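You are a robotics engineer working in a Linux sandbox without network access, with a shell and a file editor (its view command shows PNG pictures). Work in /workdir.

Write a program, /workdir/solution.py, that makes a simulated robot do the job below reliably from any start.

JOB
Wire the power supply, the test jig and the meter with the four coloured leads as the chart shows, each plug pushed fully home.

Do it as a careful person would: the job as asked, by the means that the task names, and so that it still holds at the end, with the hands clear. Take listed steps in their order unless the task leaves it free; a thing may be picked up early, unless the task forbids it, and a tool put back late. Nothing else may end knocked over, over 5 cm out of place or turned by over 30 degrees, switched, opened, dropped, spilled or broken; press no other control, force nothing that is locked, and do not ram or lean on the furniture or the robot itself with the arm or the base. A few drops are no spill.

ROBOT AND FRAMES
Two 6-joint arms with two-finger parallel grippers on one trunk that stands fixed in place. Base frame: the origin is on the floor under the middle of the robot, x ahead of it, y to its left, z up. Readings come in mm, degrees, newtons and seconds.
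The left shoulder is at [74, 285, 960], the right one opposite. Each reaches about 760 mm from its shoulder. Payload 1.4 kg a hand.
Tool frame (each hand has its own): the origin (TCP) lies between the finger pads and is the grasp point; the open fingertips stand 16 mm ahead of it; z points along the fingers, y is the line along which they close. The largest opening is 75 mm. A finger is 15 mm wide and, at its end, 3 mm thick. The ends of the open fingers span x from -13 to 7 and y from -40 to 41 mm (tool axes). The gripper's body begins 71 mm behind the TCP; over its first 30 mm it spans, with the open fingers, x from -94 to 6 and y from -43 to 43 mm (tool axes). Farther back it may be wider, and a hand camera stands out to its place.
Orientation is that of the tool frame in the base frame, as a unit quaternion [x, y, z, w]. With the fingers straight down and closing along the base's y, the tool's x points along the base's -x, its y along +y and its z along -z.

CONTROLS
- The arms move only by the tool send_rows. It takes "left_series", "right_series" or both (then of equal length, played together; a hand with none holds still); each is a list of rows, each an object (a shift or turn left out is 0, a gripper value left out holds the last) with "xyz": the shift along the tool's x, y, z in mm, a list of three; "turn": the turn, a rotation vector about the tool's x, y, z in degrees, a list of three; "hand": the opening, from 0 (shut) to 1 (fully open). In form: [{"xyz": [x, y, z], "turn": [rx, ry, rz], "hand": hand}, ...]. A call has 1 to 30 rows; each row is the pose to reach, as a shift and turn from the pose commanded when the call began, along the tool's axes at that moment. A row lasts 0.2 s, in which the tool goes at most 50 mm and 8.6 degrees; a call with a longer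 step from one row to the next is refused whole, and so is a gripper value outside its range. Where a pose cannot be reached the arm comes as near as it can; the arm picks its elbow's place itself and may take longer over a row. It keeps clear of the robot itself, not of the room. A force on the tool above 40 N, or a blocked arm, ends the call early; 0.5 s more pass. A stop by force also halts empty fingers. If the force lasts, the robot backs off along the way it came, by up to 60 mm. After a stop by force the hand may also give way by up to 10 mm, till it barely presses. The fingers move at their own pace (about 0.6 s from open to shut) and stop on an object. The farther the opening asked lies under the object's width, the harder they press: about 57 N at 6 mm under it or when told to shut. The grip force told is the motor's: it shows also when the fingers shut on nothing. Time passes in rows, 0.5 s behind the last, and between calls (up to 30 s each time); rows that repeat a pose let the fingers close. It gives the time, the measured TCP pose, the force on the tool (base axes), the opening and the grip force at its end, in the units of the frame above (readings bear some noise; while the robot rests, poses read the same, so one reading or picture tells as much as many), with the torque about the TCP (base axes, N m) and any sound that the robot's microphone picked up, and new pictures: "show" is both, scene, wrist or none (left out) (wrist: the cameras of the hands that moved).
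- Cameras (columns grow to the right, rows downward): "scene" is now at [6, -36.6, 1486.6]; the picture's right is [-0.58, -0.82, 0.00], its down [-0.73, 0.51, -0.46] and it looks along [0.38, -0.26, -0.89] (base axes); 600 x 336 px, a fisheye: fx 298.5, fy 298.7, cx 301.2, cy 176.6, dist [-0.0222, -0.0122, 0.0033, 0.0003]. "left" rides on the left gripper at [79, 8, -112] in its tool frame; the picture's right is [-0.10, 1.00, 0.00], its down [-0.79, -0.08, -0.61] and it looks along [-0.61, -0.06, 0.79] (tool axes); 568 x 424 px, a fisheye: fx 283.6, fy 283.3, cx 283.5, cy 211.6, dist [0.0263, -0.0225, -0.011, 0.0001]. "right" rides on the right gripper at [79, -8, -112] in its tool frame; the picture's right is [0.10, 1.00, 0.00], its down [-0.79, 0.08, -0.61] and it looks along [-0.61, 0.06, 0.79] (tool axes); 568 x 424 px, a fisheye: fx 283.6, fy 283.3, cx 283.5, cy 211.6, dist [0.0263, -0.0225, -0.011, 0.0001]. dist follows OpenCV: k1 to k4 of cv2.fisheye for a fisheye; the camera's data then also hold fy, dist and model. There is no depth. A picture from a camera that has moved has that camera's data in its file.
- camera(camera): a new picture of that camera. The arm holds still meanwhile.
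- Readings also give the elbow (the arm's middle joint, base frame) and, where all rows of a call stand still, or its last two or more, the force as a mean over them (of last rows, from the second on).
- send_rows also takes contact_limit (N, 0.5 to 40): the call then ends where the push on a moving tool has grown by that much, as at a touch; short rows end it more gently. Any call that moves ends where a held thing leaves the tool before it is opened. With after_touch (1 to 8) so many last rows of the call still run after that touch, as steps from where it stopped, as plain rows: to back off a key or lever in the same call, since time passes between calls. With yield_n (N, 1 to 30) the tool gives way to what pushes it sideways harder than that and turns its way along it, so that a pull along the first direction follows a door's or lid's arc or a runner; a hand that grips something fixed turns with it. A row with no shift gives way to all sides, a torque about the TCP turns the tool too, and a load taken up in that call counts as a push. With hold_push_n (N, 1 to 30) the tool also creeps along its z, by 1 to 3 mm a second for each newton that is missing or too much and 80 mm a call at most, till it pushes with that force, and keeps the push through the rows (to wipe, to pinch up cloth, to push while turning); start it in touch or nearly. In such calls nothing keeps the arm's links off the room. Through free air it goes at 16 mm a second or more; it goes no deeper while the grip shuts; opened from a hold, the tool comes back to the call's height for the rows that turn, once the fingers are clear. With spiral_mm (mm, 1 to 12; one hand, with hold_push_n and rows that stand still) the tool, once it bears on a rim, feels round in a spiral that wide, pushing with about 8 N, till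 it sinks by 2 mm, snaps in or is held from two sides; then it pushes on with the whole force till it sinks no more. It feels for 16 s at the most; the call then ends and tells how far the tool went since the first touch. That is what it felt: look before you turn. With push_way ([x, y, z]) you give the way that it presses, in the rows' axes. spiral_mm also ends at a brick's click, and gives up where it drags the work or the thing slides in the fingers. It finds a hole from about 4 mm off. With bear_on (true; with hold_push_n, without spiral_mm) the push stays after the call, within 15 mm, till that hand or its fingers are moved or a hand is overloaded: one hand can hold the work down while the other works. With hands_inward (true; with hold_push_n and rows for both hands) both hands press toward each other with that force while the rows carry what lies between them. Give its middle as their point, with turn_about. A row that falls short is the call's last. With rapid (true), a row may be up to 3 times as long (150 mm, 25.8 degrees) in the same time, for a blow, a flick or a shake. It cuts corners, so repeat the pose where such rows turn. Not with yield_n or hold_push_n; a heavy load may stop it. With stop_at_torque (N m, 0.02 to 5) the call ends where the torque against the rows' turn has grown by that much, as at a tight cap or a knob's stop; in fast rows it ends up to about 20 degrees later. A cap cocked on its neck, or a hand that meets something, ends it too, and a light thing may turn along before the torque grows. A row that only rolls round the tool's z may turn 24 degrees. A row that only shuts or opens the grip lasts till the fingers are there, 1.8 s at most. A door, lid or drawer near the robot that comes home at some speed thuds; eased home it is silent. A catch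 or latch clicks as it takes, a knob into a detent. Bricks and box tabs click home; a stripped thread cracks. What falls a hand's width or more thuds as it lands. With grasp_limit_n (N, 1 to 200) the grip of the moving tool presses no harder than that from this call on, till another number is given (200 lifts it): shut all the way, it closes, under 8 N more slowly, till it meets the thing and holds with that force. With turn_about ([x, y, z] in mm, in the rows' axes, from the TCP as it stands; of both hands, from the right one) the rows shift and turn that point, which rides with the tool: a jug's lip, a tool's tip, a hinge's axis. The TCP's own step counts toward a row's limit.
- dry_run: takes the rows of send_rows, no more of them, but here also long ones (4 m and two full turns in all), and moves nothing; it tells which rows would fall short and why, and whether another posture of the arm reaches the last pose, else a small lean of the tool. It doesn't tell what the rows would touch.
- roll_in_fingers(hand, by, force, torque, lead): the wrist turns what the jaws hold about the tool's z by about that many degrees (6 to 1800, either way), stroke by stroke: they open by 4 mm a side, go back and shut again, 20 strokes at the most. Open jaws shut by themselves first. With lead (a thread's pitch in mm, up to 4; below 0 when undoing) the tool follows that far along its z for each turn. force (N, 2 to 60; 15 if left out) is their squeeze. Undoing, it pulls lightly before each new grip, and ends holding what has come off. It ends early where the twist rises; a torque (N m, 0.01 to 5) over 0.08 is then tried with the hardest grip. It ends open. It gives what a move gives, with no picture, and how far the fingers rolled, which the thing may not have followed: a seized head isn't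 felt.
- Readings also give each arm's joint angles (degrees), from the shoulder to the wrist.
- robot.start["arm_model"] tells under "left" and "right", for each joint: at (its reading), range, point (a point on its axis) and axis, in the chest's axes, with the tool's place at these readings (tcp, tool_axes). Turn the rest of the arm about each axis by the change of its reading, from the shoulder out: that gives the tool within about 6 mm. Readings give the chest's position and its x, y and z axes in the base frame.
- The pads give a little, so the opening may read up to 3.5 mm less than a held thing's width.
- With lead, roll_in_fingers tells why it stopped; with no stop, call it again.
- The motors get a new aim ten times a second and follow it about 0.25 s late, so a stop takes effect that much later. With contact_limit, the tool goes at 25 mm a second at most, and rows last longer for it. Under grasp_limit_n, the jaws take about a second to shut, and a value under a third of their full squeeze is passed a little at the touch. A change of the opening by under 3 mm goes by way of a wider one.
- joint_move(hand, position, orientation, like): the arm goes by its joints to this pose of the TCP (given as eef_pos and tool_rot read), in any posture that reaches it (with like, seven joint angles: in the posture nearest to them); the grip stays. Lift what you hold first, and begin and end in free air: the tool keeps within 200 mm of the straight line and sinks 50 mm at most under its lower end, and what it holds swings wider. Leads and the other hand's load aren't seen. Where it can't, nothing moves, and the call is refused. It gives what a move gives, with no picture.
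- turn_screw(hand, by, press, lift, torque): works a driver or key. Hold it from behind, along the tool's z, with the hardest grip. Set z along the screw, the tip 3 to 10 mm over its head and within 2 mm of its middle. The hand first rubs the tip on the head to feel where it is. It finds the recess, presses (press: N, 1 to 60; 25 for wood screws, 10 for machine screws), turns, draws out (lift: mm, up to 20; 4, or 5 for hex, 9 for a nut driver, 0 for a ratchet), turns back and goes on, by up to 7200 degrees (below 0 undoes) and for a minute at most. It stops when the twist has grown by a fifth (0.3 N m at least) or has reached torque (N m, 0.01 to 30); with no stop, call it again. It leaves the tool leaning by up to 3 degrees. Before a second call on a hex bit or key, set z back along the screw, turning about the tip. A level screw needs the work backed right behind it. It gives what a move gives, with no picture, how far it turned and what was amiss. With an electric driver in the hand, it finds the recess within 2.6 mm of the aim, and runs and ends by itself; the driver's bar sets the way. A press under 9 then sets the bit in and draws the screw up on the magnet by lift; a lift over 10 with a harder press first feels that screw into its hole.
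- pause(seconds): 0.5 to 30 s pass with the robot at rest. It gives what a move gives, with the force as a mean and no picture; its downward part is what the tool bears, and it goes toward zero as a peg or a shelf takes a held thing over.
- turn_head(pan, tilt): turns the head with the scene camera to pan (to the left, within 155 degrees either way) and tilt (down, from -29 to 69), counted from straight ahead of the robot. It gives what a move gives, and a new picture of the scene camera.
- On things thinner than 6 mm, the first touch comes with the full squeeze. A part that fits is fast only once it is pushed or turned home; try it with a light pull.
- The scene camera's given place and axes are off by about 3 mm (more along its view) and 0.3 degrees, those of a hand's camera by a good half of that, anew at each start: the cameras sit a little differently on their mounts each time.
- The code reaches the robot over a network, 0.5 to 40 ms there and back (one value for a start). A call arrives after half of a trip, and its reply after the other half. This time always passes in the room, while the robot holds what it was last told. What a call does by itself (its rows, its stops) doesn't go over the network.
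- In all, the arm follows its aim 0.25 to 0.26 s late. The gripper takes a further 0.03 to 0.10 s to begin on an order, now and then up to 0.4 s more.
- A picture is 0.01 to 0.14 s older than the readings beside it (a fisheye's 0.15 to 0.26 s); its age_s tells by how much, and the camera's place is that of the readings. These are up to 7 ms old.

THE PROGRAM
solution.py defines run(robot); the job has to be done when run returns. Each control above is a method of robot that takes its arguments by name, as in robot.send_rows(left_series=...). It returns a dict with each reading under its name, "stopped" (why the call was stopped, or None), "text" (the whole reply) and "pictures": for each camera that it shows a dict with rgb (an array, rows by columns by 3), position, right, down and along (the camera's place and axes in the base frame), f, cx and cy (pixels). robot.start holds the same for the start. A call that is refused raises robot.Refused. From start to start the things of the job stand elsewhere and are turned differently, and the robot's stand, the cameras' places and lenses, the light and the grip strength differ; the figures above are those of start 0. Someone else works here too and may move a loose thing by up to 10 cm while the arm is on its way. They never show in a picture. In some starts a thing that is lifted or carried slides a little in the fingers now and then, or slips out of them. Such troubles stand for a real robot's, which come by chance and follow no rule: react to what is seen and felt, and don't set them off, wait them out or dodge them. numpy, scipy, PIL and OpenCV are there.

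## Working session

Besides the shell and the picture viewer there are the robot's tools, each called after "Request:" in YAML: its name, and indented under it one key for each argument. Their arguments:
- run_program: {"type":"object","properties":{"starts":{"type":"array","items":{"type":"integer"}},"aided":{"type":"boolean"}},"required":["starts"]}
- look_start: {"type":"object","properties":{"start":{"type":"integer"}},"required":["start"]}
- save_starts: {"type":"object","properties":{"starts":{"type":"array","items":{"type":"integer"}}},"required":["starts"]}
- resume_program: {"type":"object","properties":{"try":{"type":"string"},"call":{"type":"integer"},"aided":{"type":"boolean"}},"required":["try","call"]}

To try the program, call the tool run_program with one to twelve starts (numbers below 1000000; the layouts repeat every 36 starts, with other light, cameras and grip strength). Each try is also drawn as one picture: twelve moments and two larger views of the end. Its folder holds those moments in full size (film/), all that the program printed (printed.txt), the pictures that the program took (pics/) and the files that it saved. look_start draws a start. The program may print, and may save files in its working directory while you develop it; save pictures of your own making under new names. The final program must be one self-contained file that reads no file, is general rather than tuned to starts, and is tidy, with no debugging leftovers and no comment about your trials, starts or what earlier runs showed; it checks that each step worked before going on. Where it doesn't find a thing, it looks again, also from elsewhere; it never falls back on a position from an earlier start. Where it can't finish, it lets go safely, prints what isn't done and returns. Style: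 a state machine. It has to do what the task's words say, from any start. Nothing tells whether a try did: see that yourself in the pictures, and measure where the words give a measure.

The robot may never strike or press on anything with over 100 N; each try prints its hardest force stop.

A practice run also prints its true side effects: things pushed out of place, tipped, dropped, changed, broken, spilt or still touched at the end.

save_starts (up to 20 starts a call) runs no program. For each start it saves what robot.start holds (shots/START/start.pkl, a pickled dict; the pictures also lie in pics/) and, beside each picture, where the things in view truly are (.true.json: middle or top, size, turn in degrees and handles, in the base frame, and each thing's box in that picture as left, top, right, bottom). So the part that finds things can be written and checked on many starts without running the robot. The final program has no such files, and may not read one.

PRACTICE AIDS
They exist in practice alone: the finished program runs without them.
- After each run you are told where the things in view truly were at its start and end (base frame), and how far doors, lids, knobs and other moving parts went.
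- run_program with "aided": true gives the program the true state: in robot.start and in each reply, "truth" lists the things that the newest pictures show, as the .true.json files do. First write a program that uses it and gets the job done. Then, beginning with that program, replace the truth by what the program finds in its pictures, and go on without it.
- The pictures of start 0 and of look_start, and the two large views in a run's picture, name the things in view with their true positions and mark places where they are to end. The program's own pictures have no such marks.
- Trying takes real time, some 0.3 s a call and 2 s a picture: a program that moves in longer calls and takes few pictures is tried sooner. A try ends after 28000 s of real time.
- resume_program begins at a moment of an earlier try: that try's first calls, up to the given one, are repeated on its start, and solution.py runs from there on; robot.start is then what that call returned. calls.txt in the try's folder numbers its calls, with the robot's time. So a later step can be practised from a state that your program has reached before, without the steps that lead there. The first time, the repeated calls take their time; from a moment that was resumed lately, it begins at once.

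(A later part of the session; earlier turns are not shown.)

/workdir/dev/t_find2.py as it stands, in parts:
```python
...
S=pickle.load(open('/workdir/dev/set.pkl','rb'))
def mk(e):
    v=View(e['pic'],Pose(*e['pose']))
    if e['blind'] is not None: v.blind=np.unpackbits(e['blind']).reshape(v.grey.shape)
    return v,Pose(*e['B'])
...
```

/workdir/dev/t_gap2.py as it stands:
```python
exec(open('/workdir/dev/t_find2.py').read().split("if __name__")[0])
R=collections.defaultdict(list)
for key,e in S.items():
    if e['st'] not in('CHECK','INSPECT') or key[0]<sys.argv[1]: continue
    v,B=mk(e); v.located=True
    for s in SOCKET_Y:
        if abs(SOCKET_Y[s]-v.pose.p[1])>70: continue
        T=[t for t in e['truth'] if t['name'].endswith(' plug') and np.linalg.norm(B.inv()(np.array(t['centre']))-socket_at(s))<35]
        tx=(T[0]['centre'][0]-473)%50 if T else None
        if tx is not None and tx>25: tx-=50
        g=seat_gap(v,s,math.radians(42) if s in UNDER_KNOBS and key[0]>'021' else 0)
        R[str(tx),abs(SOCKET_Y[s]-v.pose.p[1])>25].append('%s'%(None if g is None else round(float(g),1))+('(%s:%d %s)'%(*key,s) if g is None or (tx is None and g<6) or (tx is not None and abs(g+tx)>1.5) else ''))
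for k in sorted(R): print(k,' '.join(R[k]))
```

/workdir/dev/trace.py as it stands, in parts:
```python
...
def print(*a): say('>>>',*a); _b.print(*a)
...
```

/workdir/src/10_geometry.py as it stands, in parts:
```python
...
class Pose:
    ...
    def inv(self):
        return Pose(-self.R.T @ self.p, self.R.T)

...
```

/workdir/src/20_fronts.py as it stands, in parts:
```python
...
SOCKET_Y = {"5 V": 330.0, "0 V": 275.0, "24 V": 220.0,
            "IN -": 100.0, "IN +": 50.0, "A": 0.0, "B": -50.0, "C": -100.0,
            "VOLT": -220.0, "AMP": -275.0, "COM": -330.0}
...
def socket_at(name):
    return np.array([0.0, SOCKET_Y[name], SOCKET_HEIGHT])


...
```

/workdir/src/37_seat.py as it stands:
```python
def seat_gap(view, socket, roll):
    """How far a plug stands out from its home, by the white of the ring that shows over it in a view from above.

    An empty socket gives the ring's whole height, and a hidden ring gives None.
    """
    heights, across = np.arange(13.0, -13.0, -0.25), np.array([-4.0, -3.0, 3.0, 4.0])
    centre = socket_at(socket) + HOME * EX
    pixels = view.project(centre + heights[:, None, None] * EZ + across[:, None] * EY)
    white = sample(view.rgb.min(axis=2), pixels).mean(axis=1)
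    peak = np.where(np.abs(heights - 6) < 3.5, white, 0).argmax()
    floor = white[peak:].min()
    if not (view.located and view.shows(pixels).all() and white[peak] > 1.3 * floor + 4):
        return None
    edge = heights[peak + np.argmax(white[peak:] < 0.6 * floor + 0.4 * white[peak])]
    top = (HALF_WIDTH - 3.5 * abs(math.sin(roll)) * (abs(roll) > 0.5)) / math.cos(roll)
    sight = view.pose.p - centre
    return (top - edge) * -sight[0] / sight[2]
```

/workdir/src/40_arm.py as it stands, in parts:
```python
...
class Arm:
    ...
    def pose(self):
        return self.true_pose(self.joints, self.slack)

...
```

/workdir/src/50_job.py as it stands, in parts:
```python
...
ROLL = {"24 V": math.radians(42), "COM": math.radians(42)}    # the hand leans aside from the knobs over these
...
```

```bash
cd /workdir && sed -i 's/UNDER_KNOBS/ROLL/' dev/t_gap2.py && python3 dev/mkset.py 028 | tail -1; cat > dev/t_gap3.py <<'E'
exec(open('/workdir/dev/t_find2.py').read().split("if __name__")[0])
src=open('/workdir/src/37_seat.py').read()
for w in (0.0,0.25,0.5,1.0):
    exec(src.replace("view.rgb.min(axis=2)","np.maximum(view.rgb.min(axis=2)-%f*np.ptp(view.rgb,axis=2),0)"%w))
    R=collections.defaultdict(list)
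    for key,e in S.items():
        if e['st'] not in('CHECK','INSPECT') or key[0]<'022': continue
        v,B=mk(e); v.located=True
        for s in SOCKET_Y:
            if abs(SOCKET_Y[s]-v.pose.p[1])>25: continue
            T=[t for t in e['truth'] if t['name'].endswith(' plug') and np.linalg.norm(B.inv()(np.array(t['centre']))-socket_at(s))<35]
            if not T: continue
            tx=(T[0]['centre'][0]-473+25)%50-25
            g=seat_gap(v,s,ROLL.get(s,0)); R[round(tx),s].append(np.nan if g is None else g)
    print(w,' | '.join('%d %s %.1f..%.1f%s'%(*k,np.nanmin(R[k]),np.nanmax(R[k]),'?'*int(np.isnan(R[k]).sum())) for k in sorted(R)))
E
python3 dev/t_gap3.py
```

```text
603
0.0 -2 COM 0.6..0.6 | -1 C 1.1..1.4 | -1 VOLT -0.3..-0.3 | 0 0 V -0.9..-0.3 | 0 24 V -0.9..0.4 | 0 A -0.6..1.4 | 0 C -0.8..0.2 | 0 COM -0.9..0.1 | 0 IN + -0.8..0.1 | 0 IN - -0.8..0.2 | 0 VOLT -0.8..-0.1
0.25 -2 COM 0.6..0.9 | -1 C 1.4..1.4 | -1 VOLT -0.3..-0.3 | 0 0 V -0.9..-0.3 | 0 24 V -0.9..0.4 | 0 A -0.8..0.2 | 0 C -0.6..0.2 | 0 COM -0.6..0.1 | 0 IN + -0.8..0.1 | 0 IN - -0.8..0.2 | 0 VOLT -0.8..-0.1
0.5 -2 COM 0.2..0.6 | -1 C 1.1..1.4 | -1 VOLT -0.6..-0.6 | 0 0 V -0.9..-0.3 | 0 24 V -1.0..0.4 | 0 A -1.6..-0.1 | 0 C -0.9..0.1 | 0 COM -0.9..-0.1 | 0 IN + -0.8..-0.1 | 0 IN - -0.8..0.2 | 0 VOLT -1.1..-0.6
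1.0 -2 COM -0.2..0.4 | -1 C 0.6..0.9 | -1 VOLT -1.1..-1.1 | 0 0 V -0.9..-0.3 | 0 24 V -1.2..-0.1 | 0 A -2.4..-0.6 | 0 C -1.3..-0.3 | 0 COM -1.4..-0.6 | 0 IN + -1.1..-0.3 | 0 IN - -0.8..0.2 | 0 VOLT -1.6..-1.1
```

```bash
cd /workdir && wc -l src/*.py && cat src/50_job.py
```

```text
  178 src/10_geometry.py
  146 src/20_fronts.py
  167 src/30_plugs.py
   58 src/35_held.py
   19 src/37_seat.py
  324 src/40_arm.py
  537 src/50_job.py
 1429 total
# --------------------------------------------------------------------------- the job

WIRING = {"black": ("0 V", "IN -"), "red": ("24 V", "IN +"), "blue": ("C", "COM"), "yellow": ("A", "VOLT")}
ROLL = {"24 V": math.radians(42), "COM": math.radians(42)}    # the hand leans aside from the knobs over these
HOME_GAP = 0.4        # a plug that stands out less than this is home, even if it was not heard to snap in
LOOSE_GAP = 2.5       # one that stands out more is not home, even if it was
EMPTY_GAP = 10.0
LEAD_SPAN = 270.0     # how far a plug may be set down from the socket that holds its twin
GRIP = Pose((-BODY_LENGTH - 1.5, 0.0, 10.8), tool_axes(0.0, math.radians(48)))    # the tool in the plug's frame
FLAT_GRIP = Pose((-BODY_LENGTH - 3.5, 0.0, 8.5), tool_axes(0.0, math.radians(54)))
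PINCH_PLACES = ((-13.0, HALF_WIDTH), (-6.0, HALF_WIDTH), (-20.0, HALF_WIDTH),     # along the plug, and its half width
                (-36.0, 3.5), (-47.0, 2.5), (-58.0, 2.5), (10.0, 2.0))
PINCH_AXES = [(heading, math.radians(lean)) for lean in (10, -12, 28, 45) for heading in (0.0, math.pi)]
BESIDE_PLUG, WIDE_OF_PLUG = lanes(-44, 14, 9.5, 14.5), lanes(-44, 14, 9.5, 21)
AROUND_PLUG, BEHIND_PLUG = lanes(-52, 20, 0.5, 22), lanes(-80, -26, 0.5, 12)
HAND = np.array([(x, side * y, z) for side in (-1, 1) for x, y, z in (
    (7, 15, 16), (-13, 15, 10), (-35, 22, -14), (-58, 30, -38), (-99, 30, -50), (-94, 43, -71), (-45, 43, -71),
    (6, 43, -71), (50, 28, -100), (100, 32, -100), (100, 32, -135), (-142, 35, -144), (-10, 35, -210))], float)
SIDESTEPS = (0.0, 0.0, 0.0, 0.8, -0.8, 0.0, 1.5, -1.5)


def mouth_of(socket):
    """The frame of a plug whose body's front stands in the plane of the fronts before this socket."""
    return Pose(socket_at(socket), rot(ROLL.get(socket, 0.0) * EX))


def raised(pose, height):
    return pose.shifted(height * EZ)


def overheads(point, eye):
    """Tool poses from which a camera at this eye looks down on a point of the bench, the steepest first."""
    for lean, tilt, height in ((-8, 12, 140), (0, 17, 125), (10, 25, 105), (15, 33, 85), (22, 43, 70), (32, 52, 55)):
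        axes = tool_axes(0.0, math.radians(lean))
        ahead, _, up = axes @ eye
        yield Pose((point[0] - (height + up) * math.tan(math.radians(tilt)) - ahead, point[1], height), axes)


def pinch_at(along, heading, lean):
    """A steep grip with the fingertips at the bench, in the plug's frame."""
    return Pose((along, 0.0, 7 * abs(math.sin(lean)) - HALF_WIDTH), tool_axes(heading, lean)) @ Pose(-16 * EZ)


def keeps_clear(pose):
    """Whether a hand at this pose stays off the instruments and the things beside them."""
    x, y, z = pose(HAND).T
    beside = np.abs(y) > 400
    return not ((x > np.where(beside, -35, -20)) & (z < np.where(beside, 75, 135))).any()


class State(enum.Enum):
    (START, CALIBRATE, SURVEY, SEARCH, CHOOSE, AIM, SHIFT, GRASP, CLEAR, LIFT, MEASURE, APPROACH, CATCH, PRESS,
     WITHDRAW, PUT_DOWN, RELEASE, CHECK, REGRASP, INSPECT, FAULT, FINISH, DONE) = range(23)


class Job:
    """Wires one plug at a time. Each state is a method that does its step, checks it and names the next state."""

    def __init__(self, robot):
        self.link = Link(robot)
        self.bench = None
        self.parked = set()
        self.seated, self.latched, self.stuck = set(), set(), set()
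        self.regrasps = collections.Counter()
        self.loose = {}
        self.setbacks = []
        self.rounds = collections.Counter()    # visits of each state in all
        self.tries = collections.Counter()     # and for the plug in hand
        self.colour = self.socket = self.arm = self.plug = self.view = self.mouth = self.caught = self.held = self.gap = None
        self.allowance = self.seen = np.zeros(3)

    def run(self):
        state = State.START
        while state is not State.DONE:
            try:
                state = self.step(state)
            except (self.link.robot.Refused, np.linalg.LinAlgError) as error:
                print(f"{state.name} failed: {error}")
                state = State.DONE if state is State.FINISH else State.FAULT

    def step(self, state):
        self.rounds[state] += 1
        self.tries[state] += 1
        return getattr(self, state.name.lower())()

    # ---- helpers

    def open_sockets(self, colour):
        return [name for name in WIRING[colour] if name not in self.seated | self.stuck]

    def setback(self, why):
        print(f"{self.colour} plug for {self.socket}: {why}")
        self.setbacks.append((self.colour, self.plug(BODY_CENTRE)))

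    def setbacks_at(self, colour, plug):
        return sum(other == colour and np.linalg.norm(place - plug(BODY_CENTRE)) < 30 for other, place in self.setbacks)

    def arms_by_side(self, point):
        return sorted(self.link.arms, key=lambda arm: -arm.sign * self.bench(point)[1])

    def park(self, arms):
        for arm in arms:
            if arm not in self.parked:
                rest = arm.bench.inv() @ Pose((200.0, arm.sign * 520.0, 1000.0), tool_axes(arm.sign * 0.8, 0.0))
                climb = rest.p[2] - 110 - arm.pose.p[2]
                if climb > 10:
                    arm.go(raised(arm.pose, climb))
                arm.go(rest, speed=200)
                arm.recover()
                self.parked.add(arm)

    def travel(self, arm, pose, **options):
        """Takes an empty hand to a pose by way of the free air above it; the other arm makes room."""
        self.park(other for other in self.link.arms if other is not arm)
        way = [raised(end, 110 - end.p[2]) for end in (arm.pose, pose) if end.p[2] < 70]
        self.parked.discard(arm)
        done = arm.go(*way, pose, speed=180, **options)
        arm.recover()
        return done

    def look_from(self, arms, poses):
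        """Yields each of these arms and its picture from each of the poses that it reaches."""
        for arm in arms:
            for pose in poses(arm):
                if keeps_clear(pose) and arm.reaches([pose]) and self.travel(arm, pose, opening=30):
                    yield arm, arm.look()

    def look_down(self, point, arms):
        return next(self.look_from(arms, lambda arm: overheads(point, arm.mount.p)), (None, None))

    def gap_at(self, socket, arms, enough):
        """How far the plug in a socket stands out, or None if that cannot be seen. A bad result gets a second look."""
        place = socket_at(socket)
        poses = [Pose(place + shift, tool_axes(0.0, math.radians(lean)))
                 for shift, lean in (((-75, 0, 75), 10), ((-85, 0, 50), 20), ((-95, 0, 35), 30))]
        gaps = []
        for _, view in self.look_from(arms, lambda arm: poses):
            gap = seat_gap(view, socket, ROLL.get(socket, 0.0))
            gaps += [] if gap is None else [gap]
            if len(gaps) == 2 or min(gaps, default=math.inf) < enough:
                break
        return min(gaps, default=None)

    def head_view(self, pan=0.0, tilt=55.0):
        return View(self.link.call("turn_head", pan=pan, tilt=tilt)["pictures"]["scene"])

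    def plugs_in(self, view, colour, least):
        return [plug for score, plug in find_plugs(view, colour, self.bench) if score > least]

    def can_serve(self, arm):
        return arm.reaches([self.mouth @ GRIP.shifted((-70.0, 0.0, 50.0)), self.mouth @ GRIP.shifted(20 * EX)])

    def can_take(self, arm, plug, spare=4.0):
        poses = [raised(plug @ GRIP, height) for height in (90, 45, 0)]
        return all(map(keeps_clear, poses)) and arm.reaches(poses, spare)

    def leads(self, spared=None):
        return lead_map(self.view, spared) * (self.view.blind == 0)

    def clutter(self, leads, pose, points):
        """How many of these points about a plug's pose are under some lead in the last picture from above."""
        return sample(leads, self.view.project(pose(points))).sum()

    def holding(self):
        return abs(self.arm.told("opening") - 2 * HALF_WIDTH) < 1.5

    def poised(self, tip):
        """The tool's pose that puts the held pin's tip at this place in the socket's frame."""
        return self.mouth @ Pose(np.asarray(tip) - PIN_TIP) @ self.held.inv()

    def tip(self, tool):
        """Where the held pin's tip is in the socket's frame."""
        return (self.mouth.inv() @ tool @ self.held)(PIN_TIP)

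    def lean_on(self, force, advance):
        return self.arm.press(self.held(PIN_TIP), force, advance, self.poised(np.zeros(3)).R)

    def let_go(self, arm, opening):
        arm.grip(opening)
        arm.go(raised(arm.pose, 60), speed=80, free=False)
        arm.recover()

    def give_up(self, arm, opening, why):
        """Ends a failed try at a lying plug."""
        self.setback(why)
        self.let_go(arm, opening)
        return State.AIM if self.setbacks_at(self.colour, self.plug) % 2 else State.SURVEY

    def back_off(self):
        """Opens the fingers and draws them away from a plug in its socket."""
        arm = self.arm
        arm.grip(28)
        arm.go(*(arm.pose.shifted(self.mouth.R @ way) for way in ((-20, 0, 14), (-35, 0, 70))), speed=60, free=False)

    # ---- states: getting the bearings

    def start(self):
        self.park(self.link.arms)
        for pan, tilt in ((0, 55), (0, 47), (12, 58), (-12, 58), (0, 64)):
            self.bench = locate_bench(self.head_view(pan, tilt))
            if self.bench is not None:
                for arm in self.link.arms:
                    arm.bench = self.bench
                return State.CALIBRATE
        print("The instruments were not found.")
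        return State.FINISH

    def calibrate(self):
        for arm in self.link.arms:
            fixes = 0
            for x, y, z, heading, lean in ((-150, 200, 130, 0, 30), (-110, 130, 90, 12, 45), (-120, 190, 80, -12, 45),
                                           (-140, 100, 140, 0, 30), (-130, 260, 110, -10, 35), (-130, 60, 90, 0, 40)):
                axes = tool_axes(math.radians(arm.sign * heading), math.radians(lean))
                self.travel(arm, Pose((x, arm.sign * y, z), axes))
                fixes += arm.look().located
                if fixes == 3:
                    break
            if fixes == 0:
                print(f"The {arm.side} hand's camera does not find the instruments.")
                return State.FINISH
        return State.SURVEY

    def survey(self):
        colours = [colour for colour in WIRING if self.open_sockets(colour)]
        if not colours:
            return State.INSPECT
        if self.rounds[State.SURVEY] > 30:
            return State.INSPECT
        self.park(self.link.arms)
        view = self.head_view()
        view.pose = self.bench.inv() @ view.told
        self.loose = {}
        for colour in colours:
            plugs = [plug for plug in self.plugs_in(view, colour, 0.28) if self.setbacks_at(colour, plug) < 4]
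            self.loose[colour] = plugs[:len(self.open_sockets(colour))]
        return State.CHOOSE if any(self.loose.values()) else State.SEARCH

    def search(self):
        if self.rounds[State.SEARCH] > 4:
            return State.INSPECT
        colours = [colour for colour in WIRING if self.open_sockets(colour)]
        middle = np.mean([SOCKET_Y[name] for colour in colours for name in WIRING[colour]])
        places = [np.array([x, y, 0.0]) for x in (-60, -150, -240) for y in (-480, -290, -100, 100, 290, 480)]
        for place in sorted(places, key=lambda place: abs(place[1] - middle)):
            _, view = self.look_down(place, self.arms_by_side(place))
            if view is not None:
                self.loose = {colour: self.plugs_in(view, colour, 0.42)[:1] for colour in colours}
                if any(self.loose.values()):
                    return State.CHOOSE
        return State.SURVEY

    def choose(self):
        options = []
        for colour, plugs in self.loose.items():
            sockets = self.open_sockets(colour)
            plugs = sorted(plugs, key=lambda plug: -plug.p[1])
            if len(plugs) == 1:
                sockets = sorted(sockets, key=lambda name: abs(SOCKET_Y[name] - plugs[0].p[1]))
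            for plug, socket in zip(plugs, sockets):
                span = max((np.linalg.norm(twin.p - socket_at(socket)) for twin in plugs if twin is not plug), default=0)
                cost = list(WIRING).index(colour) - span / 1000 - 5 * (len(sockets) == 1)
                options.append((cost + 4 * self.setbacks_at(colour, plug), colour, socket, plug))
        _, self.colour, self.socket, self.plug = min(options, key=lambda option: option[0])
        self.mouth = mouth_of(self.socket)
        self.arm = self.arms_by_side((self.plug.p + self.mouth.p) / 2)[0]
        self.tries.clear()
        return State.AIM

    # ---- states: taking a plug

    def aim(self):
        centre = self.plug(BODY_CENTRE)
        arms = sorted(self.link.arms, key=lambda arm: arm is not self.arm)
        arm, self.view = self.look_down(centre, arms) if self.tries[State.AIM] <= 8 else (None, None)
        if arm is None:
            self.setback("not reached")
            return State.SURVEY
        plugs = [plug for plug in self.plugs_in(self.view, self.colour, 0.38)
                 if np.linalg.norm(plug(BODY_CENTRE) - centre) < 70]
        if not plugs:
            self.setback("not where it was seen")
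            return State.SURVEY
        plug, _ = fit_plug([self.view], self.colour, plugs[0], spread((3, 3, 0.7), (3, 3, 6)))
        self.plug = lying(*plug.p[:2], heading_of(plug))
        if np.linalg.norm(self.plug(BODY_CENTRE) - centre) > 30:
            return State.AIM
        self.view.block(self.plug(BODY_BOUNDS))
        covered = self.clutter(self.leads(), self.plug, BESIDE_PLUG) > 14
        if covered and self.tries[State.SHIFT] < 3:
            return State.SHIFT
        for self.arm in arms:
            if self.can_serve(self.arm) and self.can_take(self.arm, self.plug):
                return State.GRASP
        self.arm = arm
        return State.SHIFT

    def shifts(self):
        """Ways to bring the plug to a better place, the best first: where to pinch it, how high to lift, where to."""
        plug, leads, others = self.plug, self.leads(), self.leads(self.colour)
        covered = self.clutter(leads, plug, BESIDE_PLUG) > 14
        if covered:
            spots = [plug @ Pose((x, y, 0.0)) for x in (-65, -45, -20, 0, 20, 45, 65) for y in (-40, -20, 0, 20, 40)]
        else:
            headings = np.r_[heading_of(plug), np.radians(np.arange(-80, 81, 20))]
            spots = [lying(x, y, heading) for x in (-60, -85, -110, -135, -160)
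                     for y in plug.p[1] + np.arange(-180, 181, 30) for heading in headings]
        anchors = [socket_at(name) for name in WIRING[self.colour] if name not in self.open_sockets(self.colour)]
        limit = max([LEAD_SPAN] + [np.linalg.norm(plug.p - anchor) + 20 for anchor in anchors])
        options = []
        for spot in spots:
            if all(np.linalg.norm(spot.p - anchor) < limit for anchor in anchors) and \
                    on_bench(spot([[25, 0, 0], [-60, 0, 0]]), self.bench).all():
                step = plug.step_to(spot)
                cost = self.clutter(others, spot, AROUND_PLUG) + 0.2 * np.linalg.norm(step[:2]) + 60 * abs(step[5])
                cost += 0.5 * max(360 - self.bench(spot.p)[0], 0)
                for along, half in PINCH_PLACES:
                    fingers = lanes(along - 10, along + 10, half + 3, half + 11)
                    risk = 3 * self.clutter(leads, plug, fingers) + 12 * (half < HALF_WIDTH) + 0.1 * abs(along + 13)
                    if covered:
                        risk += sum(self.clutter(others, plug.moved(share * step), fingers) for share in (0.3, 0.6, 1))
                    options.append((cost + risk, along, half, spot))
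        return covered, [option[1:] for option in sorted(options, key=lambda option: option[0])]

    def shift(self):
        covered, options = self.shifts()
        lift = 2.0 if covered else 45.0
        takers = [arm for arm in self.link.arms if self.can_serve(arm)]
        takeable = functools.cache(lambda spot: covered or any(self.can_take(arm, spot, 9.0) for arm in takers))
        pinchable = functools.cache(lambda arm, along, axes: keeps_clear(self.plug @ pinch_at(along, *axes)) and
                                    arm.reaches([raised(self.plug @ pinch_at(along, *axes), up) for up in (70, 0)]))
        arms = sorted(self.link.arms, key=lambda arm: arm is not self.arm)
        for (along, half, spot), arm, axes in itertools.product(options, arms, PINCH_AXES):
            begin, end = self.plug @ pinch_at(along, *axes), spot @ pinch_at(along, *axes)
            if keeps_clear(end) and takeable(spot) and pinchable(arm, along, axes) and \
                    arm.reaches([raised(begin, lift), raised(end, lift), end]):
                break
        else:
            self.setback("out of reach")
            return State.SURVEY
        opening = 2 * half + 12
        if not (self.travel(arm, raised(begin, 18), opening=opening) and arm.lower_to(begin)):
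            return self.give_up(arm, opening, "the way down is blocked")
        arm.grip(0, rows=6)
        if arm.told("opening") > 1.0:
            arm.go(raised(begin, lift), raised(end, lift), raised(end, 1.0), speed=70, free=False)
            self.plug = spot
        self.let_go(arm, opening)
        return State.AIM

    def grasp(self):
        arm, grip = self.arm, Pose(-self.arm.middle * EY) @ GRIP
        opening, play = (30, 4.0) if self.clutter(self.leads(), self.plug, WIDE_OF_PLUG) < 10 else (21, 1.8)
        crossed = self.clutter(self.leads(self.colour), self.plug, BEHIND_PLUG) > 30
        if not self.travel(arm, raised(self.plug @ grip, 18), opening=opening):
            return self.give_up(arm, opening, "the way to it is blocked")
        plug, share = fit_plug([arm.look()], self.colour, self.plug, spread((1.0, 3, 2), (2, 2, 3)), (7, 4, 2))
        if share < 0.4:
            return State.AIM
        self.plug = lying(*plug.p[:2], heading_of(plug))
        if not arm.lower_to(raised(self.plug @ grip, np.clip(plug.p[2] - HALF_WIDTH, -1.5, 2.5)), play):
            return self.give_up(arm, opening, "the way down is blocked")
        arm.grip(0, rows=6)
        x, _, z = (GRIP @ arm.pose.inv() @ plug).p
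        if not self.holding() or abs(x) > 7 or z < -7:
            return self.give_up(arm, opening, "not caught well")
        self.held = self.caught = GRIP.inv() @ Pose((x, arm.middle, z))
        return State.CLEAR if crossed else State.LIFT

    def clear(self):
        """Draws the plug forward along the bench, so that a lead lying across its sleeve is not lifted with it."""
        arm = self.arm
        for length in (55, 40, 25, 12):
            pose = arm.pose.shifted(length * self.plug.R[:, 0] + 5 * EZ)
            if (pose @ self.held)(PIN_TIP)[0] < -20 and keeps_clear(pose) and arm.reaches([pose, raised(pose, 60)]):
                arm.go(raised(arm.pose, 4), pose, speed=40, free=False)
                break
        return State.LIFT

    def lift(self):
        if self.arm.go(raised(self.arm.pose, 60), speed=60, free=False) and self.holding():
            return State.MEASURE
        self.setback("not lifted")
        return State.PUT_DOWN

    # ---- states: plugging it in

    def measure(self):
        """Finds how the plug sits in the fingers, seen against the bare bench before its socket."""
        arm, aside = self.arm, 25.0 * (self.tries[State.MEASURE] % 3 - 1)
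        nose_down = Pose(socket_at(self.socket) + (-100.0, aside, 8.0), rot(math.radians(28) * EY))
        stand = nose_down @ Pose(-PIN_TIP) @ GRIP
        if not (arm.go(raised(stand, 15), stand, speed=100) and self.holding()):
            self.setback("not carried to its socket")
            return State.PUT_DOWN
        view = arm.look()
        pose, _ = fit_held(view, self.colour, view.tool @ self.caught, np.array([0.9, 1.5, 3.5]))
        self.held = view.tool.inv() @ pose
        arm.middle = self.held.p[1]
        arm.go(self.poised((-35.0, 0.0, 1.5)), speed=80)
        arm.look()
        self.allowance = np.zeros(3)
        return State.APPROACH

    def approach(self):
        arm = self.arm
        if self.tries[State.APPROACH] > 20:
            self.setback("the hole was not found")
            return State.PUT_DOWN
        aim = np.array([-4.5, SIDESTEPS[self.tries[State.CATCH] % len(SIDESTEPS)], 1.5])
        done = arm.go(self.poised(aim + self.allowance - 11 * EX), speed=30, free=False)
        if not (done and arm.go(self.poised(aim + self.allowance), speed=15) and self.holding()):
            self.setback("slipped")
            return State.PUT_DOWN
        self.seen = self.tip(arm.look().tool)
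        miss = self.seen - aim
        if abs(miss[1]) < 0.8 and abs(miss[2]) < 1.6:
            return State.CATCH
        self.allowance = np.clip(self.allowance - 0.5 * miss, -3, 3)
        return State.APPROACH

    def catch(self):
        arm = self.arm
        arm.go(self.poised((6.0, *(self.seen + self.allowance)[1:])), speed=10, free=False)
        if self.holding() and self.tip(arm.pose)[2] > -2.2:
            return State.PRESS
        return State.WITHDRAW

    def press(self):
        snaps = self.link.sounds["snap"]
        for force in (3, 6, 8, 10, 12, 14, 16, 18, 20, 22):
            pushed = self.lean_on(force, 2.0)
            tip = self.tip(self.arm.pose)
            if self.link.sounds["snap"] > snaps:
                self.latched.add(self.socket)
                self.lean_on(10.0, 2.0)
                self.lean_on(2.0, 0.0)
                return State.RELEASE
            if not pushed or tip[2] < -3.5 or (force >= 10 and tip[0] < 6):
                break
        self.lean_on(0.0, 0.0)
        return State.RELEASE if self.tip(self.arm.pose)[0] > 10 else State.WITHDRAW

    def withdraw(self):
        arm = self.arm
        for force in (-2, -4, -6):
            if self.holding() and self.tip(arm.pose)[0] > 5:
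                self.lean_on(force, -2.0)
        if not self.holding() or self.tip(arm.pose)[0] > 7:
            self.lean_on(0.0, 0.0)
            return State.RELEASE
        arm.go(self.poised((-30.0, 0.0, 1.5)), speed=30, free=False)
        if self.tries[State.CATCH] >= len(SIDESTEPS):
            self.setback("the hole was not found")
            return State.PUT_DOWN
        return State.APPROACH if self.tries[State.CATCH] % 2 else State.MEASURE

    def put_down(self):
        arm = self.arm
        if arm.told("opening") > 2:
            x, y, _ = (arm.pose @ self.held).p
            spot = lying(min(x, -80.0), y, 0.0) @ GRIP
            arm.go(raised(spot, SOCKET_HEIGHT), raised(spot, 4.0), speed=60, free=False)
        arm.grip(28)
        arm.go(arm.pose.shifted((-10.0, 0.0, 70.0)), speed=80, free=False)
        return State.SURVEY

    def release(self):
        self.back_off()
        return State.CHECK

    def check(self):
        latched = self.socket in self.latched
        limit = LOOSE_GAP if latched else HOME_GAP
        self.gap = self.gap_at(self.socket, sorted(self.link.arms, key=lambda arm: arm is not self.arm), limit)
        if latched if self.gap is None else self.gap < limit:
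            self.seated.add(self.socket)
            return State.SURVEY
        return State.REGRASP

    def regrasp(self):
        """Takes hold again of a plug that stands in its socket but is not home."""
        arm, out = self.arm, self.gap or 0.0
        if out > LOOSE_GAP:
            self.latched.discard(self.socket)
        if out > EMPTY_GAP:
            self.setback("not in its socket")
            return State.SURVEY
        self.regrasps[self.socket] += 1
        if self.regrasps[self.socket] > 3:
            self.stuck.add(self.socket)
            return State.SURVEY
        self.held = self.caught = FLAT_GRIP.inv() @ Pose(arm.middle * EY)
        grip = self.poised((PIN_LENGTH + HOME - out, 0.0, 0.0))
        self.travel(arm, grip.shifted(self.mouth.R @ (-30, 0, 25)), opening=28)
        arm.look()
        arm.go(grip.shifted(self.mouth.R @ (-10, 0, 8)), grip, speed=25, free=False)
        arm.grip(0, rows=6)
        return State.PRESS if arm.told("opening") > 9 else State.RELEASE

    # ---- states: ending

    def inspect(self):
        """Looks at every plug once more. While one that was heard to come loose is unaccounted for, it tries them."""
        suspects = []
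        for colour, sockets in WIRING.items():
            for socket in filter(self.seated.__contains__, sockets):
                gap = self.gap_at(socket, self.arms_by_side(socket_at(socket)), HOME_GAP)
                unheard = self.link.sounds["snap"] - self.link.sounds["pop"] < len(self.latched)
                if (gap or 0.0) > LOOSE_GAP or (unheard and not self.regrasps[socket]):
                    suspects.append((gap or 0.0, colour, socket))
        if not suspects:
            return State.FINISH
        self.gap, self.colour, self.socket = max(suspects)
        self.seated.remove(self.socket)
        self.mouth, self.arm = mouth_of(self.socket), self.arms_by_side(socket_at(self.socket))[0]
        self.tries.clear()
        return State.REGRASP

    def fault(self):
        if self.bench is None or self.rounds[State.FAULT] > 4:
            return State.FINISH
        return State.PUT_DOWN if self.held is not None and self.holding() else State.SURVEY

    def finish(self):
        for colour, sockets in WIRING.items():
            for socket in sockets:
                if socket not in self.seated:
                    print(f"Not done: the {colour} lead is not home in {socket}.")
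        for arm in self.link.arms:
            if arm.told("opening") < 20:
                arm.grip(28)
        self.park(self.link.arms)
        return State.DONE


def run(robot):
    Job(robot).run()
```

```bash
cd /workdir && cat src/40_arm.py src/37_seat.py
```

```text
# --------------------------------------------------------------------------- the arms

JOINTS = [0, 1, 3, 4, 5, 6]    # the readings list a third joint that never turns
FULL_OPENING = 75.0
STIFFNESS = np.array([80e3, 80e3, 80e3, 10e3, 10e3, 10e3])    # N mm to a radian
FINGER = np.array([(9, 0, 19), (9, 7, 19), (-4, 0, 19), (-11, 0, 8), (-58, 0, -38), (9, 26, -45), (9, 26, -70)], float)
LEAST_ELBOW = math.radians(40)    # a straighter arm is not where its readings say
BODY_ROOM = 21.0    # mm that the hand keeps from the trunk
ROW_MM, ROW_ANGLE, MAX_ROWS = 45.0, math.radians(8.0), 30


def tool_axes(heading, lean):
    """Tool axes with the fingers leaning forward from straight down toward a heading, both in radians."""
    return rot(heading * EZ) @ rot(-lean * EY) @ np.diag([-1.0, 1.0, -1.0])


class Chain:
    """The kinematics of one arm as its motors read it, in the base frame."""

    def __init__(self, start, side):
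        model = start["arm_model"][side]
        chest = Pose(start["chest position"], orthonormal(np.array(start["chest axes"], float).T))
        self.home = np.radians(model["at"])[JOINTS]
        self.limits = np.radians(model["range"])[JOINTS]
        self.points = chest(model["point"])[JOINTS]
        self.axes = unit(np.array(model["axis"], float)[JOINTS] @ chest.R.T)
        self.tool = chest @ Pose(model["tcp"], orthonormal(np.array(model["tool_axes"], float).T))

    def forward(self, joints):
        """The tool's pose and its Jacobian."""
        link, axes, points = Pose(), [], []
        for axis, point, angle in zip(self.axes, self.points, joints - self.home):
            axes.append(link.R @ axis)
            points.append(link(point))
            turn = rot(axis * angle)
            link = link @ Pose(point - turn @ point, turn)
        tool = link @ self.tool
        return tool, np.vstack([np.cross(axes, tool.p - np.array(points)).T, np.array(axes).T])

    def clip(self, joints):
        return np.clip(joints, self.limits[:, 0] + 0.05, self.limits[:, 1] - 0.05)

    def inverse(self, goal, joints):
        weight = np.repeat([1.0, 200.0], 3)
        for _ in range(30):
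            tool, jacobian = self.forward(joints)
            jacobian = jacobian * weight[:, None]
            step = np.linalg.solve(jacobian.T @ jacobian + 4 * np.eye(6), jacobian.T @ (weight * tool.step_to(goal)))
            largest = np.abs(step).max()
            joints = joints + step * min(1.0, 0.3 / max(largest, 1e-9))
            if largest < 1e-5:
                break
        return joints


class Friction:
    """Estimates, joint by joint, how far the command must lead the joint for it to move either way."""

    GAIN = 0.04

    def __init__(self):
        self.bias = np.radians([0.0, -0.2, -0.2, -0.12, 0.0, 0.0])
        self.band = np.radians([0.38, 1.38, 0.98, 0.9, 0.75, 0.66])

    def lead(self, ways):
        return self.bias + ways * self.band

    def learn(self, ways, lag):
        """Takes in the lag after a free move that ended with the joints going these ways."""
        surprise = np.abs(ways) * np.clip(lag - self.lead(ways), -0.5 * self.band, 0.5 * self.band)
        self.bias = self.bias + self.GAIN * surprise
        self.band = self.band + self.GAIN * surprise * ways


class Arm:
    """One arm, steered in the bench frame by a model that every hand picture of the fronts corrects.

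    The model's errors are: joint zeros, joint play, the arm's mount and the tool's mount.
    """

    DOUBT = np.r_[np.radians([2.0] * 6), np.radians([0.15] + [0.06] * 5), spread(8.0, 0.5), spread(4.0, 1.5)]
    SCATTER = spread(0.5, (0.1, 0.15, 0.1))

    def __init__(self, link, side):
        self.link, self.side = link, side
        self.sign = 1.0 if side == "left" else -1.0
        self.chain = Chain(link.reply, side)
        self.friction = Friction()
        self.bench = Pose()
        self.errors = np.zeros(24)
        self.covariance = np.diag(self.DOUBT ** 2)
        self.slack = np.zeros(6)
        self.middle = 0.0    # where the fingers meet along the y of the tool, as its camera has it
        self.joints = self._read_joints()
        self.command, self.adrift = self.reading, False
        self.mount = self.reading.inv() @ View(link.reply["pictures"][side]).told

    # ---- readings

    def told(self, name):
        return self.link.reply[f"{self.side}_{name}"]

    @property
    def reading(self):
        return Pose(self.told("eef_pos"), Rotation.from_quat(self.told("tool_rot")).as_matrix())

    @property
    def lag(self):
        return self.chain.inverse(self.command, self.joints) - self.joints

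    def _read_joints(self):
        return self.chain.inverse(self.reading, np.radians(self.told("joint angles"))[JOINTS])

    def refresh(self):
        joints = self._read_joints()
        play = np.maximum(self.errors[6:12], math.radians(0.05))
        self.slack = np.clip(self.slack + (joints - self.joints) / play, -1, 1)
        self.joints = joints

    # ---- the corrected model

    def true_pose(self, joints, slack=0.0, errors=None):
        errors = self.errors if errors is None else errors
        tool, _ = self.chain.forward(joints + errors[:6] - slack * errors[6:12])
        return Pose().moved(errors[12:18]) @ self.bench.inv() @ tool @ Pose().moved(errors[18:])

    @property
    def pose(self):
        return self.true_pose(self.joints, self.slack)

    def joints_for(self, pose, near=None):
        errors = self.errors
        tool = self.bench @ Pose().moved(errors[12:18]).inv() @ pose @ Pose().moved(errors[18:]).inv()
        return self.chain.inverse(tool, (self.joints if near is None else near) + errors[:6]) - errors[:6]

    def look(self):
        """A hand picture with the camera's pose as found from the fronts, or else as the model has it."""
        view = View(self.link.call("camera", camera=self.side)["pictures"][self.side])
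        view.pose = self.pose @ self.mount
        probe = 1e-3 * self.DOUBT
        jacobian = np.stack([view.pose.step_to(self.true_pose(self.joints, self.slack, self.errors + d) @ self.mount)
                             for d in np.diag(probe)], axis=1) / probe
        doubt = jacobian @ self.covariance @ jacobian.T + np.diag(self.SCATTER ** 2)
        sigma = np.sqrt(np.diag(doubt))
        fix = None
        if sigma[:3].max() < 2.0:
            fix = track_fronts(view, view.pose, view.pose, 2 * sigma)
        if fix is None or fix.ring_points < 40 or not fix.sound:
            fix = locate_hand_camera(view, sigma + spread(2.0, 0.5))
        view.located = fix is not None
        if view.located:
            noise = np.linalg.inv(fix.information + np.diag(spread(30.0, 10.0) ** -2.0))
            surprise = view.pose.step_to(fix.pose)
            weighted = np.linalg.solve(doubt + noise, surprise)
            gain = self.covariance @ jacobian.T
            self.errors = self.errors + gain @ weighted
            self.covariance = (self.covariance - gain @ np.linalg.solve(doubt + noise, gain.T)
                               + np.diag((0.01 * self.DOUBT) ** 2))
            view.pose = view.pose.moved(doubt @ weighted)
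        view.tool = view.pose @ self.mount.inv()
        for side in (-1, 1):
            view.block(view.tool((FINGER + self.told("opening") / 2 * EY) * [1, side, 1]))
        return view

    # ---- moving

    def rows(self, commands):
        steps = [self.command.inv() @ command for command in commands]
        return [{"xyz": step.p.tolist(), "turn": np.degrees(rotvec(step.R)).tolist()} for step in steps]

    def reaches(self, poses, spare=4.0):
        """Whether the arm can go through these poses with so many degrees to spare in each joint."""
        away = self.bench(poses[0].p) - self.chain.points[0]
        joints = np.r_[math.atan2(away[1], away[0]) * self.chain.axes[0, 2], np.radians([40, 80, 40, 90, 0])]
        commands = []
        for pose in poses:
            joints = self.joints_for(pose, joints)
            room = np.abs(joints[:, None] - self.chain.limits).min() * (self.chain.clip(joints) == joints).all()
            if room < math.radians(spare) or np.linalg.norm(self.true_pose(joints).p - pose.p) > 1.0:
                return False
            if joints[2] < LEAST_ELBOW:
                return False
            commands.append(self.chain.forward(joints)[0])
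        commands += [command.shifted(-(BODY_ROOM + spare) * EX) for command in commands]
        return "fall short" not in self.link.call("dry_run", **{f"{self.side}_series": self.rows(commands)})["text"]

    def send(self, commands, opening=None, **options):
        """Plays commanded poses, given in the base frame. Tells whether they ran to their end."""
        steps = []
        for goal in commands:
            last = steps[-1] if steps else self.command
            step = last.step_to(goal)
            count = math.ceil(max(np.linalg.norm(step[:3]) / ROW_MM, np.linalg.norm(step[3:]) / ROW_ANGLE, 1e-6))
            steps += [last.moved(step * k / count) for k in range(1, count + 1)]
        for first in range(0, len(steps), MAX_ROWS):
            batch = steps[first:first + MAX_ROWS]
            rows = self.rows(batch)
            if opening is not None:
                rows = [dict(row, hand=opening / FULL_OPENING) for row in rows]
            reply = self.link.call("send_rows", **{f"{self.side}_series": rows}, **options)
            self.command = batch[-1]
            if reply["stopped"]:
                for arm in self.link.arms:
                    arm.command, arm.adrift = arm.reading, True
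                return False
            if "out of reach" in reply["text"]:
                self.command, self.adrift = self.reading, True
                return False
        return True

    def follow(self, path, opening=None, rest=2, free=True, **options):
        """Takes the joints along a path. The command leads each joint by its friction."""
        steps = np.diff([self.joints] + list(path), axis=0)
        ways = np.zeros_like(steps)
        ahead = np.cumsum(steps[::-1], axis=0)[::-1]
        for k in range(len(steps)):
            window = ahead[k] - (ahead[k + 4] if k + 4 < len(steps) else 0)
            ways[k] = np.where(np.abs(window) > math.radians(0.03), np.sign(window), ways[k - 1])
        leads = [self.friction.lead(way) for way in ways]
        aims = [joints + lead for joints, lead in zip(path, leads)]
        change = leads[0] - self.lag
        if np.abs(change).max() > math.radians(0.3):
            slack = np.clip(change, -0.3 * self.friction.band, 0.3 * self.friction.band)
            aims = [self.joints + leads[0] - slack, (self.joints + aims[0] + leads[0] - slack) / 2] + aims
        done = self.send([self.chain.forward(aim)[0] for aim in aims + aims[-1:] * rest], opening, **options)
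        if done and free and rest and not self.adrift:
            travel = np.where(ways == ways[-1], steps, 0).sum(axis=0)
            self.friction.learn(ways[-1] * (np.abs(travel) > math.radians(0.5)), self.lag)
        return done

    def route(self, poses, speed):
        """Joint angles, row by row, along straight lines through these poses, easing off at the end."""
        poses = [self.pose] + list(poses)
        steps = [a.step_to(b) for a, b in zip(poses, poses[1:])]
        lengths = [max(np.linalg.norm(step[:3]), 400 * np.linalg.norm(step[3:]), 1e-6) for step in steps]
        marks = np.r_[0, np.cumsum(lengths)]
        places, stride = [marks[-1]], min(0.2 * speed, marks[-1] / 8, 4.0)
        while places[0] > 1.3 * stride:
            places.insert(0, places[0] - stride)
            stride = min(0.2 * speed, 2 * stride)
        path = []
        for place in places:
            k = min(np.searchsorted(marks, place), len(steps)) - 1
            pose = poses[k].moved(steps[k] * (place - marks[k]) / lengths[k])
            path.append(self.chain.clip(self.joints_for(pose, path[-1] if path else None)))
        return path

    def go(self, *poses, speed=150.0, **options):
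        """Moves the tool along straight lines through poses in the bench frame, at speed mm a second."""
        path = self.route(poses, speed)
        slack, last = self.slack, self.joints - self.slack * self.errors[6:12]
        for k, joints in enumerate(path):
            slack = np.where(np.abs(joints - last) > math.radians(0.004), np.sign(joints - last), slack)
            path[k], last = joints + slack * self.errors[6:12], joints
        return self.follow(path, **options)

    def lower_to(self, goal, play=1.8, tries=4):
        """Comes down onto a pose; after a miss it rises a little and comes down again with the miss allowed for."""
        allowance, ahead = np.zeros(3), unit(np.cross(goal.R[:, 1], EZ))
        for attempt in range(tries):
            if attempt:
                self.go(goal.shifted(allowance + 12 * EZ), speed=30, free=False)
            if not self.go(goal.shifted(allowance), speed=25, free=False):
                return False
            miss = self.pose.p - goal.p
            excess = (np.abs([miss @ ahead, miss @ goal.R[:, 1], miss[2]]) / (2.5, play, 1.8)).max()
            if excess < 1:
                break
            allowance = np.clip(allowance - 0.6 * miss, (-5, -5, -2.5), 5)
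        return excess < 2.5

    def jacobian(self, point):
        """How a point of the tool and the tool's axes move in the bench frame with each joint."""
        tool, jacobian = self.chain.forward(self.joints + self.errors[:6])
        jacobian[:3] += np.cross(jacobian[3:].T, tool.R @ point).T
        return np.vstack([self.bench.R.T @ jacobian[:3], self.bench.R.T @ jacobian[3:]])

    def load(self, force, point):
        """How far the command must lead the joints for a point of the tool to push with this force."""
        return self.jacobian(point)[:3].T @ force / STIFFNESS

    def press(self, point, force, advance, axes):
        """Pushes along the bench's x with a point of the tool, ready to follow by advance mm, and keeps these axes."""
        ways = np.sign(np.linalg.solve(self.jacobian(point), np.r_[advance, np.zeros(5)]))
        aim = (self.joints_for(Pose(self.pose.p + advance * EX, axes))
               + self.friction.lead(ways) + self.load(force * EX, point))
        now = self.joints + self.lag
        count = 3 + int(np.abs(aim - now).max() / math.radians(3))
        shares = np.minimum(np.arange(1, count + 3) / count, 1.0)
        return self.send([self.chain.forward(now + share * (aim - now))[0] for share in shares])

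    def grip(self, opening, rows=4, **options):
        self.send([self.command] * rows, opening, **options)

    def recover(self):
        """Makes the commanded pose known again after a call that fell short; the hand has to be in free air."""
        if self.adrift:
            pose = self.reading
            try:
                self.link.call("joint_move", hand=self.side, position=pose.p.tolist(),
                               orientation=Rotation.from_matrix(pose.R).as_quat().tolist())
                self.command, self.adrift = pose, False
            except self.link.robot.Refused:
                pass


class Link:
    """The way to the robot; it keeps the newest readings and counts the plugs' sounds."""

    def __init__(self, robot):
        self.robot, self.reply = robot, robot.start
        self.sounds = collections.Counter()
        self.arms = [Arm(self, side) for side in ("left", "right")]

    def call(self, name, **arguments):
        reply = getattr(self.robot, name)(**arguments)
        if "left_eef_pos" in reply:
            self.reply = reply
            self.sounds.update(sound for sound in ("snap", "pop") if sound in str(reply.get("heard")))
            for arm in self.arms:
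                arm.refresh()
        return reply


def seat_gap(view, socket, roll):
    """How far a plug stands out from its home, by the white of the ring that shows over it in a view from above.

    An empty socket gives the ring's whole height, and a hidden ring gives None.
    """
    heights, across = np.arange(13.0, -13.0, -0.25), np.array([-4.0, -3.0, 3.0, 4.0])
    centre = socket_at(socket) + HOME * EX
    pixels = view.project(centre + heights[:, None, None] * EZ + across[:, None] * EY)
    white = sample(view.rgb.min(axis=2), pixels).mean(axis=1)
    peak = np.where(np.abs(heights - 6) < 3.5, white, 0).argmax()
    floor = white[peak:].min()
    if not (view.located and view.shows(pixels).all() and white[peak] > 1.3 * floor + 4):
        return None
    edge = heights[peak + np.argmax(white[peak:] < 0.6 * floor + 0.4 * white[peak])]
    top = (HALF_WIDTH - 3.5 * abs(math.sin(roll)) * (abs(roll) > 0.5)) / math.cos(roll)
    sight = view.pose.p - centre
    return (top - edge) * -sight[0] / sight[2]
```

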